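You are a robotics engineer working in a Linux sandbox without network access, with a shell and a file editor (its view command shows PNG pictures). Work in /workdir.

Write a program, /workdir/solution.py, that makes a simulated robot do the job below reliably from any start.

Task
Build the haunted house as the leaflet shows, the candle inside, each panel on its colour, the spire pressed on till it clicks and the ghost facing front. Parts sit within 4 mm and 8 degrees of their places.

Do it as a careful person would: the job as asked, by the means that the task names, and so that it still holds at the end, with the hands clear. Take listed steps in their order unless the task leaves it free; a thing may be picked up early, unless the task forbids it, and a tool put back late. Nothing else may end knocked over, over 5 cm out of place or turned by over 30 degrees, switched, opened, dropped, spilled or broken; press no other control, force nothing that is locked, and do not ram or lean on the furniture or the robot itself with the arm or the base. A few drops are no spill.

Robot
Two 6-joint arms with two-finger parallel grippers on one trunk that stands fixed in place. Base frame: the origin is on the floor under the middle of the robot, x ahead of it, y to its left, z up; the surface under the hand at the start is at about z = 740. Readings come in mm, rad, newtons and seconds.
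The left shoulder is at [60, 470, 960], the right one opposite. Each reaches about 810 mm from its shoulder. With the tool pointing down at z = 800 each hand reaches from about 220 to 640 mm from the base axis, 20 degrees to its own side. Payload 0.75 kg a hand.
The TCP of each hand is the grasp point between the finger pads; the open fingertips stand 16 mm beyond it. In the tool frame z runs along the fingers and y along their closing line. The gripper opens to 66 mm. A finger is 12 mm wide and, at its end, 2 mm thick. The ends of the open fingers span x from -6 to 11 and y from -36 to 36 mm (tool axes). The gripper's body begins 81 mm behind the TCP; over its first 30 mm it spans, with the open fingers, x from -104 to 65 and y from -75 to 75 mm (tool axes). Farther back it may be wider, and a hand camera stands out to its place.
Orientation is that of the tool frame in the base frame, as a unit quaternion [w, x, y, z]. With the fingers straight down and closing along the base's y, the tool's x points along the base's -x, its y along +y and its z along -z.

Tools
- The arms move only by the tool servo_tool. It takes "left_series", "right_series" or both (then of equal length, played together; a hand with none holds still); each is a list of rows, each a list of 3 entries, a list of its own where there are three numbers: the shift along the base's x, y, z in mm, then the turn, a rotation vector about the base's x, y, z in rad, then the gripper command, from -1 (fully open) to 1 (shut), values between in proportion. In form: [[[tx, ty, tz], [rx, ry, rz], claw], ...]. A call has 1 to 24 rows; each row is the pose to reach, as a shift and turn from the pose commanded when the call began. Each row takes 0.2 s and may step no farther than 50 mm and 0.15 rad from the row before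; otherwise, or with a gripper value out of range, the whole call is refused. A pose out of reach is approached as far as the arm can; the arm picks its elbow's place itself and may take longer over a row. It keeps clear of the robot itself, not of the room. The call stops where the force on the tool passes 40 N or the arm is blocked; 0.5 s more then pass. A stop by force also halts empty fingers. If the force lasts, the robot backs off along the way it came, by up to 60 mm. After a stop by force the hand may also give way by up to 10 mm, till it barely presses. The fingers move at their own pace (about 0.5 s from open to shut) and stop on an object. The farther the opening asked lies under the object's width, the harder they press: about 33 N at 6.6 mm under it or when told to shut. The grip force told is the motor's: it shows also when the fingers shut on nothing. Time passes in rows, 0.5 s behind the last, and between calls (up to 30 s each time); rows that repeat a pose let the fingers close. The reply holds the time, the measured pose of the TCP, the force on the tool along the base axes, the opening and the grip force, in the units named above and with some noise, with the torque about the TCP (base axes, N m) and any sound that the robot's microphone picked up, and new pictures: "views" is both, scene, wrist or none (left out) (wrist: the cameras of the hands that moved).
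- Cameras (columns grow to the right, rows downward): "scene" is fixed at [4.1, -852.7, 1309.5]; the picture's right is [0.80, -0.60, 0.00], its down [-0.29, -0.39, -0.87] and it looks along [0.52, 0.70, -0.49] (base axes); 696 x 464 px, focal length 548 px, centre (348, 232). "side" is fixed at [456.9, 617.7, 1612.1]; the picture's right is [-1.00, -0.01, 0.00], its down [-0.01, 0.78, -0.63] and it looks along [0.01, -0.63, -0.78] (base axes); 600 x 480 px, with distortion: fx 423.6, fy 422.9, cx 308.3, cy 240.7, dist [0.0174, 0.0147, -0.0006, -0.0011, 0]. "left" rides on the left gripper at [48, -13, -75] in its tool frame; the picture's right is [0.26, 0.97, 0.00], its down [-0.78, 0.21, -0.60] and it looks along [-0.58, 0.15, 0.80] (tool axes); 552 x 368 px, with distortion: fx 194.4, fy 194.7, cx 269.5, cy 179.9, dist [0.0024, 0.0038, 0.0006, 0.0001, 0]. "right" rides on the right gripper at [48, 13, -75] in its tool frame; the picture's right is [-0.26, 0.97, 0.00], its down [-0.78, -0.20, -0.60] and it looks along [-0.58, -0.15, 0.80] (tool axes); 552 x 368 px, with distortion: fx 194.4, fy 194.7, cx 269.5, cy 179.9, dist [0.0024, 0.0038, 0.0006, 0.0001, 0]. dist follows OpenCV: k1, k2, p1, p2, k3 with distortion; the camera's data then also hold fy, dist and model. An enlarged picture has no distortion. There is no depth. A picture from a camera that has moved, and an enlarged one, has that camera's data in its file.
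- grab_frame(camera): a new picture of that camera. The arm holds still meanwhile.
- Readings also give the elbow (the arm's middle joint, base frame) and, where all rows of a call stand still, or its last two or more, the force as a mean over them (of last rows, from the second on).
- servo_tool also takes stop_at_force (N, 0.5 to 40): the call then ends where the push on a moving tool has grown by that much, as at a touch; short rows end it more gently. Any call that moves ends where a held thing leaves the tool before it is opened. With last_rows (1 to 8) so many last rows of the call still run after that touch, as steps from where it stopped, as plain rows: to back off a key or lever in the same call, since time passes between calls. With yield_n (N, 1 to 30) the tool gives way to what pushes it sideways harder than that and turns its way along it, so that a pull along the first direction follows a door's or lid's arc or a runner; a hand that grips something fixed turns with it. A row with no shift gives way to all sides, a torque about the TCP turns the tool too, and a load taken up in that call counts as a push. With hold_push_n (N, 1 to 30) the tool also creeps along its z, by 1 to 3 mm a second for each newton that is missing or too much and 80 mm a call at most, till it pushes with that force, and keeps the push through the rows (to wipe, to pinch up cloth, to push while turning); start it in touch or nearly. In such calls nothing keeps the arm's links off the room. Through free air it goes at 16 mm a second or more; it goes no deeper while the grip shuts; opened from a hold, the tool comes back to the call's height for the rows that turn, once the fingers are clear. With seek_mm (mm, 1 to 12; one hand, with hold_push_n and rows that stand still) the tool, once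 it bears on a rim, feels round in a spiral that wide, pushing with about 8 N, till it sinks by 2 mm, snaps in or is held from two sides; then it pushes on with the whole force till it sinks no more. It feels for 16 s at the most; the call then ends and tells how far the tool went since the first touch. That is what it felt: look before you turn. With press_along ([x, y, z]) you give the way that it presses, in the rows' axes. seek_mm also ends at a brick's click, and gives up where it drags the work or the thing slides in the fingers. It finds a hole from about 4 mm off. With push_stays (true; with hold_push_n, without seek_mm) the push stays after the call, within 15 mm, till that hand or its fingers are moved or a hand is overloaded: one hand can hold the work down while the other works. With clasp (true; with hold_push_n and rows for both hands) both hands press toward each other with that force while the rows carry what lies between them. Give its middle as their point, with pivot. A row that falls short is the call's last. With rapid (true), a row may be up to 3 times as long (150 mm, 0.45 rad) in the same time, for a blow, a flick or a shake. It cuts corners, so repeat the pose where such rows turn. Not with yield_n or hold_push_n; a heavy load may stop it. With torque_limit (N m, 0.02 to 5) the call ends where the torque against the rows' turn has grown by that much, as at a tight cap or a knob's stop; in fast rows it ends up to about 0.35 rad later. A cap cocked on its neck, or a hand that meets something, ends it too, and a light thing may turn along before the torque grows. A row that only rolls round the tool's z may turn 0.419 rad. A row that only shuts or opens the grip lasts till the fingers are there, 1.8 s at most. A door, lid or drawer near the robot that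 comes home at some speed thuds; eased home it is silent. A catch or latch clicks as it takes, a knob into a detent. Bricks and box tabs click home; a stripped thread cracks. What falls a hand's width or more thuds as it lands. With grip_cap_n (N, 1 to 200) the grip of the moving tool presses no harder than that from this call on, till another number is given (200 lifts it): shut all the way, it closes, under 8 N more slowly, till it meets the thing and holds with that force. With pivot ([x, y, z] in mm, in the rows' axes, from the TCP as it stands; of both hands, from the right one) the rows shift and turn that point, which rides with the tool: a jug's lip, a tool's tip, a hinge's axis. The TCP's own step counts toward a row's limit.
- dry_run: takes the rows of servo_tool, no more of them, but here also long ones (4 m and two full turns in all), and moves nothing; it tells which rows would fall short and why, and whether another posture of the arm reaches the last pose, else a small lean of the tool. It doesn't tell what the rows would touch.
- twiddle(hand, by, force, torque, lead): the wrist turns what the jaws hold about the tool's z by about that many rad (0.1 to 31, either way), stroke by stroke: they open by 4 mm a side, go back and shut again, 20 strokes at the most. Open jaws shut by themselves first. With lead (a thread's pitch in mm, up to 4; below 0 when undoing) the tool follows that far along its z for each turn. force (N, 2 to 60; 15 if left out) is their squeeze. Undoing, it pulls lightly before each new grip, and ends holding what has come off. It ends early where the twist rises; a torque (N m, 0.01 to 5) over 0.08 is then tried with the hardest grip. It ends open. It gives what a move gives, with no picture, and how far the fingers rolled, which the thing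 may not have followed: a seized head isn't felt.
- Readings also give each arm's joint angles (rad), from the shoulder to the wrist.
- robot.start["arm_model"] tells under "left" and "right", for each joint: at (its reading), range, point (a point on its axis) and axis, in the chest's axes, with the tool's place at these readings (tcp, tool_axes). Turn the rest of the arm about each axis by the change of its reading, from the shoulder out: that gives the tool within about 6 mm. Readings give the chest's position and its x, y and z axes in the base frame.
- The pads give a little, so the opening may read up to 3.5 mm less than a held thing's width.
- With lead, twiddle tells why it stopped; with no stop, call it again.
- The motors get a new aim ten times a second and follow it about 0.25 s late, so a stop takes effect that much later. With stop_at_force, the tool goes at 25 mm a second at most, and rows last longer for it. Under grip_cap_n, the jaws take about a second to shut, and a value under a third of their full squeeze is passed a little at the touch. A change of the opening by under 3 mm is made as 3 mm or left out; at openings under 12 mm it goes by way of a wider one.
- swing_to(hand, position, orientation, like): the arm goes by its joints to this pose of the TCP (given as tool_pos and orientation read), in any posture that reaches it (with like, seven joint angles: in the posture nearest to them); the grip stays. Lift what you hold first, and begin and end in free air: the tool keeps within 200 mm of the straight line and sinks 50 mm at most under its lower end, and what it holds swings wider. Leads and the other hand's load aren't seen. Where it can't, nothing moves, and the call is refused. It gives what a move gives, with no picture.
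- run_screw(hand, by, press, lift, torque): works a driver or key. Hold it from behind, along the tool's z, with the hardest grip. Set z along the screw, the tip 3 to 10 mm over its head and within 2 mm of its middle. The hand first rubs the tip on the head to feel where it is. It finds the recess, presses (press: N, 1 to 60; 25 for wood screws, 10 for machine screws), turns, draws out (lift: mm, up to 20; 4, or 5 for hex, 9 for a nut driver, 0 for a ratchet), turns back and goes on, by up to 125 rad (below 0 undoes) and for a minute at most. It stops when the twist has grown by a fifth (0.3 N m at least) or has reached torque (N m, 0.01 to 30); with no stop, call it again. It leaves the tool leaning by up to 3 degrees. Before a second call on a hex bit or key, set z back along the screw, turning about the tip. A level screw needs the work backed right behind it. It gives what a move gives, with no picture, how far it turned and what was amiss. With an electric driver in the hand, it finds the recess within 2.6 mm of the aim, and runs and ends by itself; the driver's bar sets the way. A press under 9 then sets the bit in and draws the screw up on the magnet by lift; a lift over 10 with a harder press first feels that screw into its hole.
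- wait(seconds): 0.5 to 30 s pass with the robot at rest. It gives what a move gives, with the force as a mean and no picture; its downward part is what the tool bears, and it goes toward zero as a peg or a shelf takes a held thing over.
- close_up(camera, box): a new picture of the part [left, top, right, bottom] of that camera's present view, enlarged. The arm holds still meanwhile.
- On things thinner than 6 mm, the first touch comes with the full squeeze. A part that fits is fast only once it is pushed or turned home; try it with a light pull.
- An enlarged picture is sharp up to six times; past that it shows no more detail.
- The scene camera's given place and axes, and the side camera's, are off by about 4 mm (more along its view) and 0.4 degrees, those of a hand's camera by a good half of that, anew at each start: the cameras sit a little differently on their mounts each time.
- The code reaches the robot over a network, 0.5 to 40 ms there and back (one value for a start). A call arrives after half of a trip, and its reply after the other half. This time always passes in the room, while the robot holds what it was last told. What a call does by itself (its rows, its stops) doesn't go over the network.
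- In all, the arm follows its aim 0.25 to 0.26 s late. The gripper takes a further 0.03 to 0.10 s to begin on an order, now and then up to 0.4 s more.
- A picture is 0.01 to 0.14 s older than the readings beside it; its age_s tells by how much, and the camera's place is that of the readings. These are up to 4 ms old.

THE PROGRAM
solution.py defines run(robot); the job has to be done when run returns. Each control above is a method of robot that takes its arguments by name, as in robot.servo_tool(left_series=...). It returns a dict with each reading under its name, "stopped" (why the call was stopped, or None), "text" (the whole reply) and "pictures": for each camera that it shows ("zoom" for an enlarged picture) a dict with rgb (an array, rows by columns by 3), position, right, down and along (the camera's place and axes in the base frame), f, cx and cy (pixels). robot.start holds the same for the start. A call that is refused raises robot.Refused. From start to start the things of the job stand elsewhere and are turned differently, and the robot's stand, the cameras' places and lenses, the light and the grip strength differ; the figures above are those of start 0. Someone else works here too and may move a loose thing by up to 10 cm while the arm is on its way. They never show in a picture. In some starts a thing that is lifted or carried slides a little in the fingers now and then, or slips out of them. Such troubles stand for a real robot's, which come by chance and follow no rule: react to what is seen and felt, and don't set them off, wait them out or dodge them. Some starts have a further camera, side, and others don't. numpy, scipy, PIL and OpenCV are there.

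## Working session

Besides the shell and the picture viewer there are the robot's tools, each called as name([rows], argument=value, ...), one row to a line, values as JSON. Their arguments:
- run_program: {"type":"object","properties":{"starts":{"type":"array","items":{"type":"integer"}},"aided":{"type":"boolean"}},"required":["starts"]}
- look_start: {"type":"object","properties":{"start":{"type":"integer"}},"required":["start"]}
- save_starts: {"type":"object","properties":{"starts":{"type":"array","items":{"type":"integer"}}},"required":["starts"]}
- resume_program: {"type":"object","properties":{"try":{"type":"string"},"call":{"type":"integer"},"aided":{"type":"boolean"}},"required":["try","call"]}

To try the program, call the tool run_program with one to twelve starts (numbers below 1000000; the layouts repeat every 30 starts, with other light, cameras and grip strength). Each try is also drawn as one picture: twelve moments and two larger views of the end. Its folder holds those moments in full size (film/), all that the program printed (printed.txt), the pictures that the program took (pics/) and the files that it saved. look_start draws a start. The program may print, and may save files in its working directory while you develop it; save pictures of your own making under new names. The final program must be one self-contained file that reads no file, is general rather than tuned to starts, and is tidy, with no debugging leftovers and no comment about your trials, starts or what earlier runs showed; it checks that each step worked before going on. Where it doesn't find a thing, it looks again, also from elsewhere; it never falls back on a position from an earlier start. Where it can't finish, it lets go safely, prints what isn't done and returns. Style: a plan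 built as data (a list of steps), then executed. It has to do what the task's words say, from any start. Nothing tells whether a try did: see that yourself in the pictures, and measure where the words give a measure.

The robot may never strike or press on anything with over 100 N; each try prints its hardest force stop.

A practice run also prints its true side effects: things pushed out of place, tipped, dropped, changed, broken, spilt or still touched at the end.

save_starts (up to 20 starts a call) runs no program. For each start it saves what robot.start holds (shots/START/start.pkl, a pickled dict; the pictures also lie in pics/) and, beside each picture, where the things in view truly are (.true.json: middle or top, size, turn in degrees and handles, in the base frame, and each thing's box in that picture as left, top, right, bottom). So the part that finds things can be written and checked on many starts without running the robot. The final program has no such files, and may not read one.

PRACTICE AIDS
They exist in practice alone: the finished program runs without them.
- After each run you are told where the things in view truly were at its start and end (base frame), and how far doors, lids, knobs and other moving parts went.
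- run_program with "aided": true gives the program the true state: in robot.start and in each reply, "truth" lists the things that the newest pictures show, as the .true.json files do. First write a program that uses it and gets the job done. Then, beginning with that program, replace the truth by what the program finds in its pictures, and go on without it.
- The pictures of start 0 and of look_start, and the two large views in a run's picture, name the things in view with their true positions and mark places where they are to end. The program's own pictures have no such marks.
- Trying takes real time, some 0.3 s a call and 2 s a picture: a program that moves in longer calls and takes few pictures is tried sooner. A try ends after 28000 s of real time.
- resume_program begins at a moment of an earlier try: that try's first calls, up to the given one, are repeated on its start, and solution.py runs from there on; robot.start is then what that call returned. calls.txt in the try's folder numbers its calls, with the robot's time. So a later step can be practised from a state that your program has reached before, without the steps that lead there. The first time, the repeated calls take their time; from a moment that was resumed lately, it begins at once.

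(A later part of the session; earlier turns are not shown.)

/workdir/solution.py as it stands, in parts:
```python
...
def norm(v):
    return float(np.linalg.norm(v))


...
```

View /tmp/m1.png

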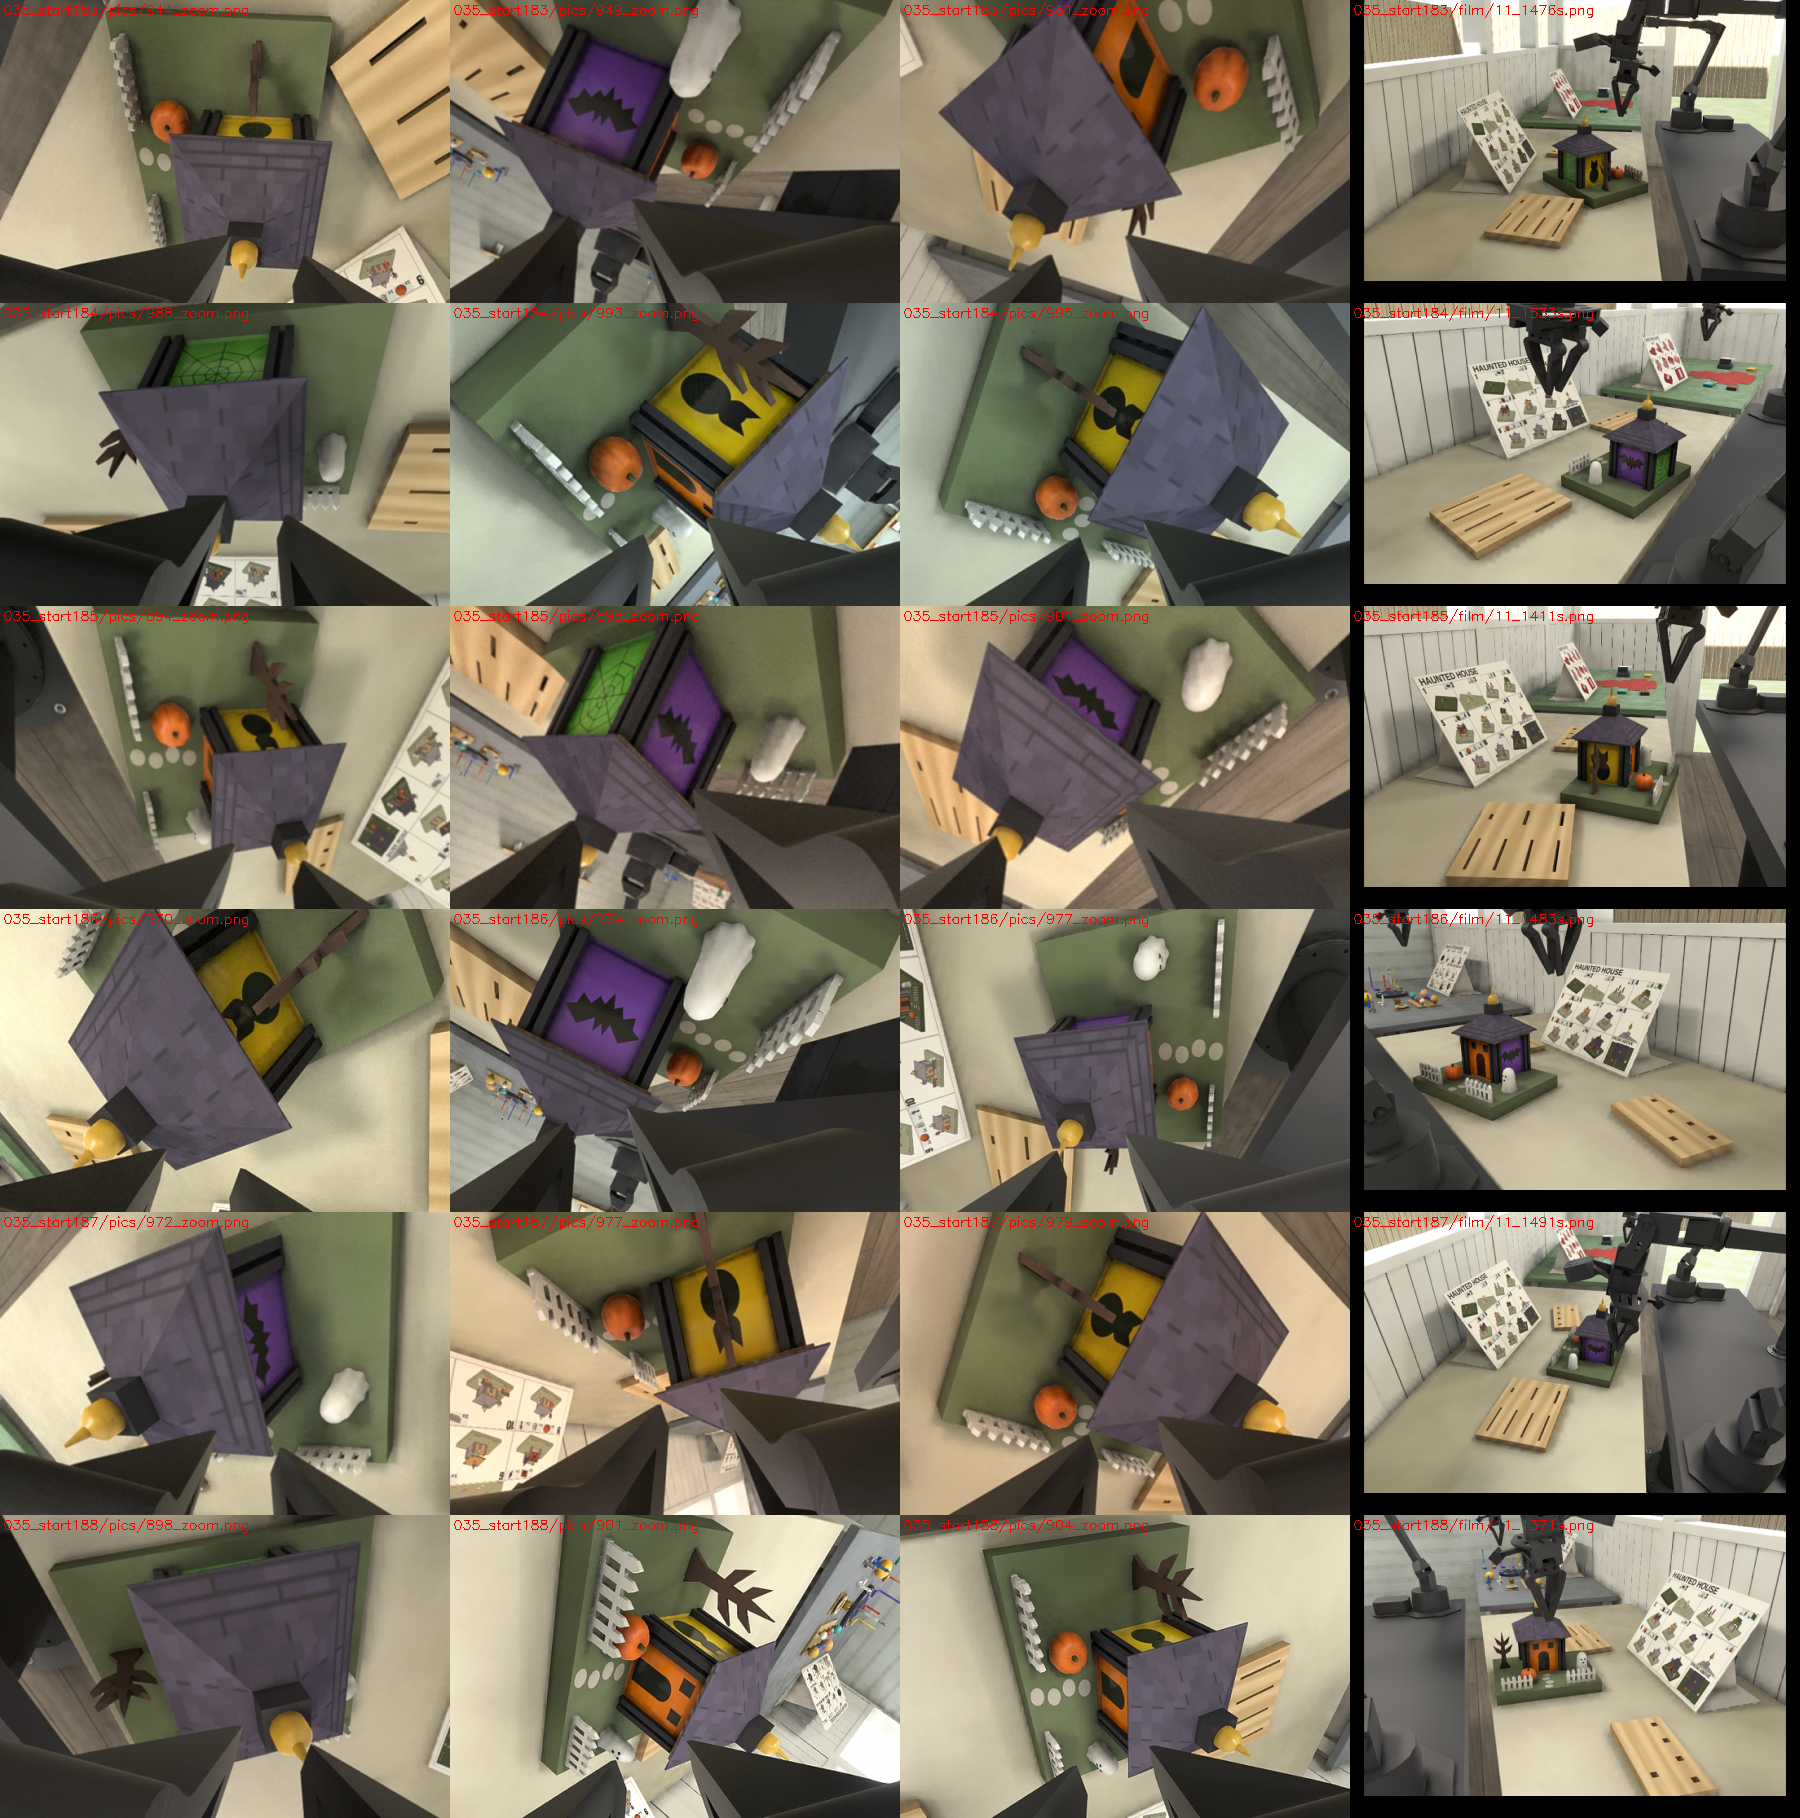

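View /tmp/m2.png

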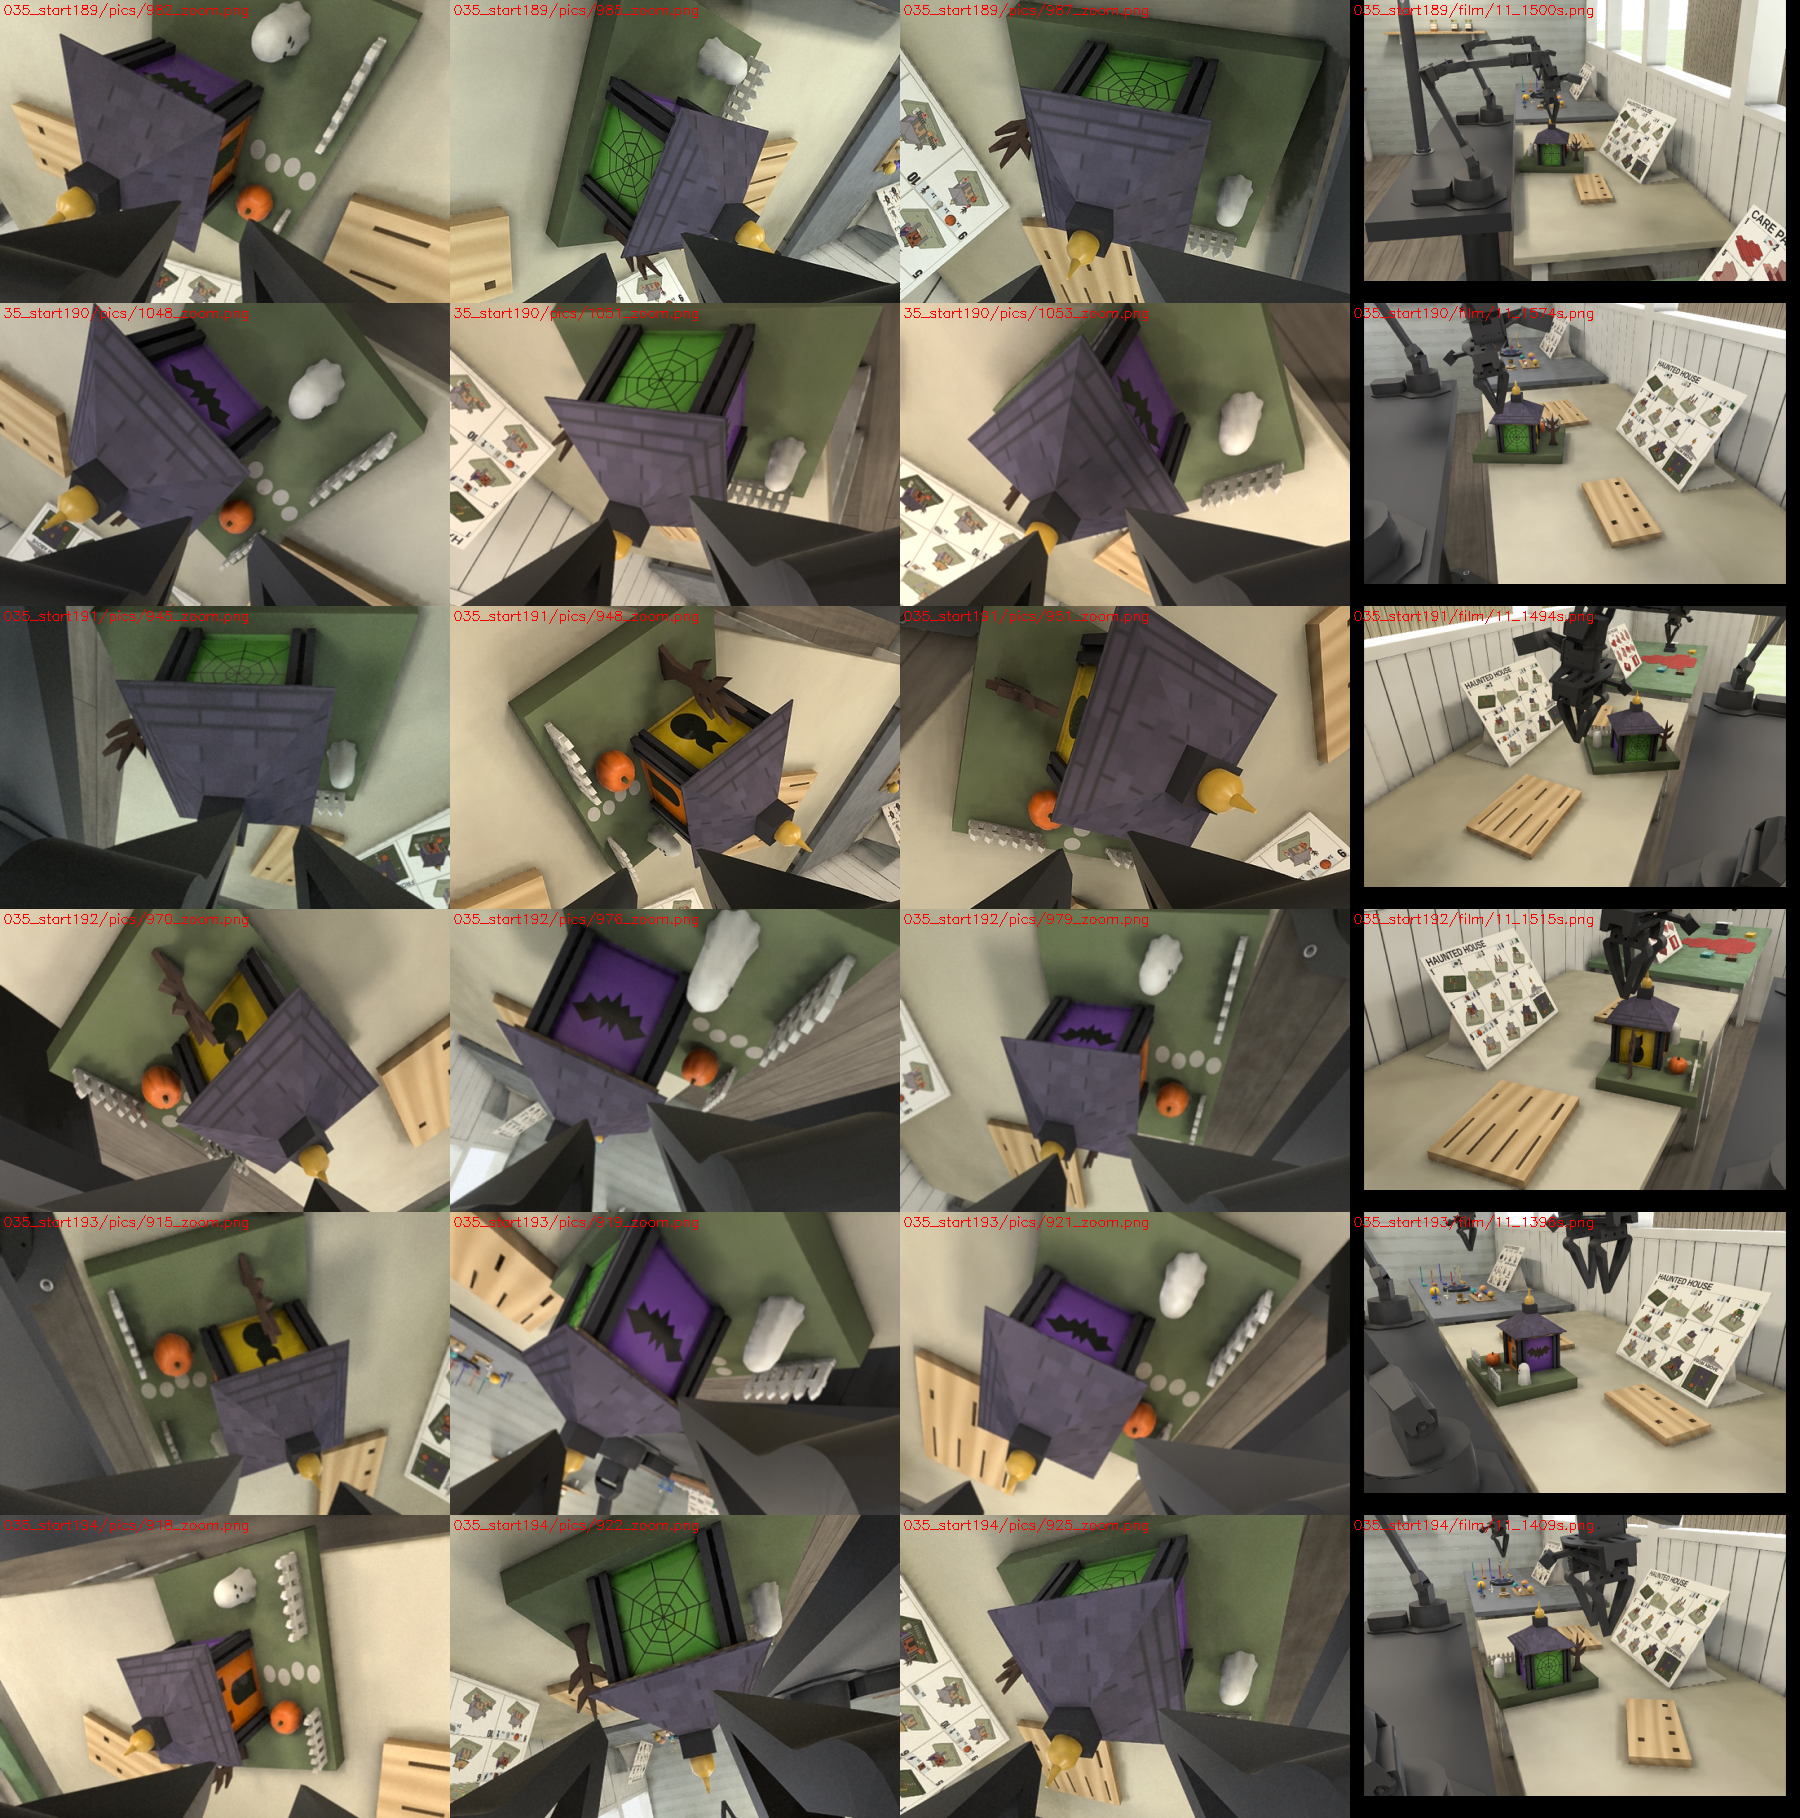

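```bash
cd /workdir; cat > dev/measure.py <<'EOF'
"rows: start; then x y z turn for base candle 4 posts door bat cat web ceiling roof tree ghost 2 fences"
import sys,numpy as np
S=[('candle',0,40,785,0,0),('p',-50,-10,822,0,90),('p',50,-10,822,0,90),('p',-50,90,822,0,90),('p',50,90,822,0,90),('door',0,-10,821,0,180),('bat',50,40,821,90,180),('cat',-50,40,821,90,180),('web',0,90,821,0,180),('ceiling',0,40,916,0,90),('roof',0,40,913,0,90),('tree',-108,40,823,0,180),('ghost',106,-25.6,792,0,360),('f',-85,-95,785,0,180),('f',85,-95,785,0,180)]
for line in sys.stdin:
    v=np.array(line.split(),float); s=int(v[0]); v=v[1:].reshape(-1,4); b=v[0]; a=np.radians(b[3]); R=np.array([[np.cos(a),-np.sin(a)],[np.sin(a),np.cos(a)]]); out=[]
    for (n,x,y,z,t,m),p in zip(S,v[1:]):
        d=np.linalg.norm(np.r_[(p[:2]-b[:2])@R-(x,y),p[2]-z]); e=abs((p[3]-b[3]-t+m/2)%m-m/2) if m else 0; out.append((d,e,n))
    print(s,'worst shift %.1f mm (%s)'%max((d,n) for d,e,n in out),'worst turn %.0f deg (%s)'%max((e,n) for d,e,n in out))
EOF
python dev/measure.py <<'EOF'
183 413 23 761 -47 442 51 785 -96 371 52 822 -46 440 -21 822 -47 444 121 822 -137 513 48 822 43 406 16 821 -47 476 13 821 -137 408 86 821 43 479 84 821 -47 442 50 916 -47 442 49 913 -137 368 129 823 -47 467 -72 792 -47 285 19 785 -47 402 -104 785 -47
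184 371 48 761 81 331 55 785 145 372 -3 822 -9 389 95 822 -9 274 13 822 -9 290 112 822 -10 380 46 821 81 339 104 821 171 322 5 821 -10 281 62 821 81 331 54 916 171 331 55 913 171 314 -53 823 -100 413 148 792 80 451 -52 785 81 478 116 785 -99
185 408 82 761 -101 446 75 785 -36 408 133 822 -10 388 35 822 -13 506 113 822 -11 486 15 822 -101 398 84 821 -101 437 25 821 169 457 123 821 -11 496 64 821 79 447 74 916 79 447 74 913 -11 468 179 823 -101 362 -17 792 -101 331 183 785 -101 298 17 785 79
186 368 -52 761 -72 405 -39 785 -57 343 -8 822 -72 374 -103 822 -72 438 24 822 -72 469 -71 822 -72 359 -55 821 -72 422 -87 821 -161 390 8 821 18 454 -24 821 108 406 -39 916 18 406 -40 913 19 372 63 823 -71 378 -161 792 -71 251 -1 785 -72 305 -164 785 108
187 424 7 761 81 384 14 785 -14 426 -44 822 -9 442 55 822 -9 327 -29 822 -10 343 70 822 -9 434 6 821 -99 392 63 821 -9 376 -37 821 -9 335 21 821 -99 384 14 916 81 384 14 913 -99 367 -93 823 -99 465 107 792 81 504 -92 785 -99 531 76 785 -99
188 387 -13 761 -1 387 28 785 -174 337 -21 822 -1 437 -24 822 -2 339 79 822 -1 440 76 822 89 387 -22 821 -1 439 26 821 89 338 29 821 88 389 77 821 -1 388 28 916 -91 389 28 913 179 281 30 823 -1 493 -40 792 -1 300 -105 785 -1 470 -110 785 -1
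189 361 12 761 170 353 -27 785 108 412 13 822 -10 313 31 822 -11 394 -86 822 -11 295 -68 822 -10 363 22 821 170 304 -18 821 80 403 -36 821 -101 345 -76 821 -10 353 -28 916 -100 353 -28 913 80 459 -47 823 170 261 56 792 169 461 90 785 -10 294 121 785 -10
190 403 38 761 163 391 1 785 -13 454 34 822 -17 358 62 822 -17 424 -63 822 -17 328 -33 822 -17 406 48 821 -17 343 15 821 73 440 -14 821 -107 376 -48 821 163 391 0 916 163 392 -1 913 -17 494 -32 823 -17 309 93 792 163 512 105 785 -17 349 154 785 -17
191 372 -93 761 30 351 -60 785 -32 334 -127 822 -58 420 -76 822 -60 283 -41 822 -60 370 10 822 -59 377 -101 821 30 396 -33 821 120 309 -84 821 -60 327 -16 821 31 353 -58 916 120 352 -58 913 -60 259 -113 823 -149 476 -61 792 31 346 -218 785 -150 493 -132 785 30
192 380 45 761 -83 418 51 785 75 363 93 822 7 376 -6 822 8 462 107 822 8 476 7 822 -82 370 44 821 98 426 1 821 -172 413 100 821 8 469 57 821 98 420 51 916 -82 420 51 913 -173 405 158 823 -82 369 -63 792 -82 275 117 785 -82 297 -52 785 -83
193 355 40 761 -88 394 42 785 69 343 90 822 2 347 -11 822 2 443 94 822 -88 447 -7 822 -88 345 39 821 -88 397 -9 821 -178 393 92 821 2 444 44 821 92 395 41 916 2 395 42 913 -178 390 149 823 -88 334 -67 792 -87 257 121 785 -88 263 -49 785 -88
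194 354 86 761 -175 357 46 785 -178 403 101 822 6 303 92 822 6 412 1 822 6 313 -8 822 5 353 96 821 6 308 42 821 -84 407 51 821 -85 363 -4 821 -174 357 46 916 -174 357 46 913 -84 465 57 823 5 246 101 792 -175 429 189 785 5 260 173 785 -175
EOF
cmp solution.py runs/035_start194/solution.py && echo same
```

```text
183 worst shift 1.5 mm (f) worst turn 1 deg (p)
184 worst shift 1.7 mm (cat) worst turn 1 deg (tree)
185 worst shift 1.4 mm (candle) worst turn 2 deg (p)
186 worst shift 2.1 mm (f) worst turn 1 deg (tree)
187 worst shift 1.1 mm (ghost) worst turn 1 deg (p)
188 worst shift 1.7 mm (tree) worst turn 1 deg (p)
189 worst shift 1.7 mm (tree) worst turn 1 deg (p)
190 worst shift 1.3 mm (candle) worst turn 0 deg (web)
191 worst shift 1.9 mm (candle) worst turn 2 deg (p)
192 worst shift 2.0 mm (candle) worst turn 1 deg (web)
193 worst shift 1.3 mm (web) worst turn 1 deg (ghost)
194 worst shift 1.7 mm (f) worst turn 1 deg (web)
same
```

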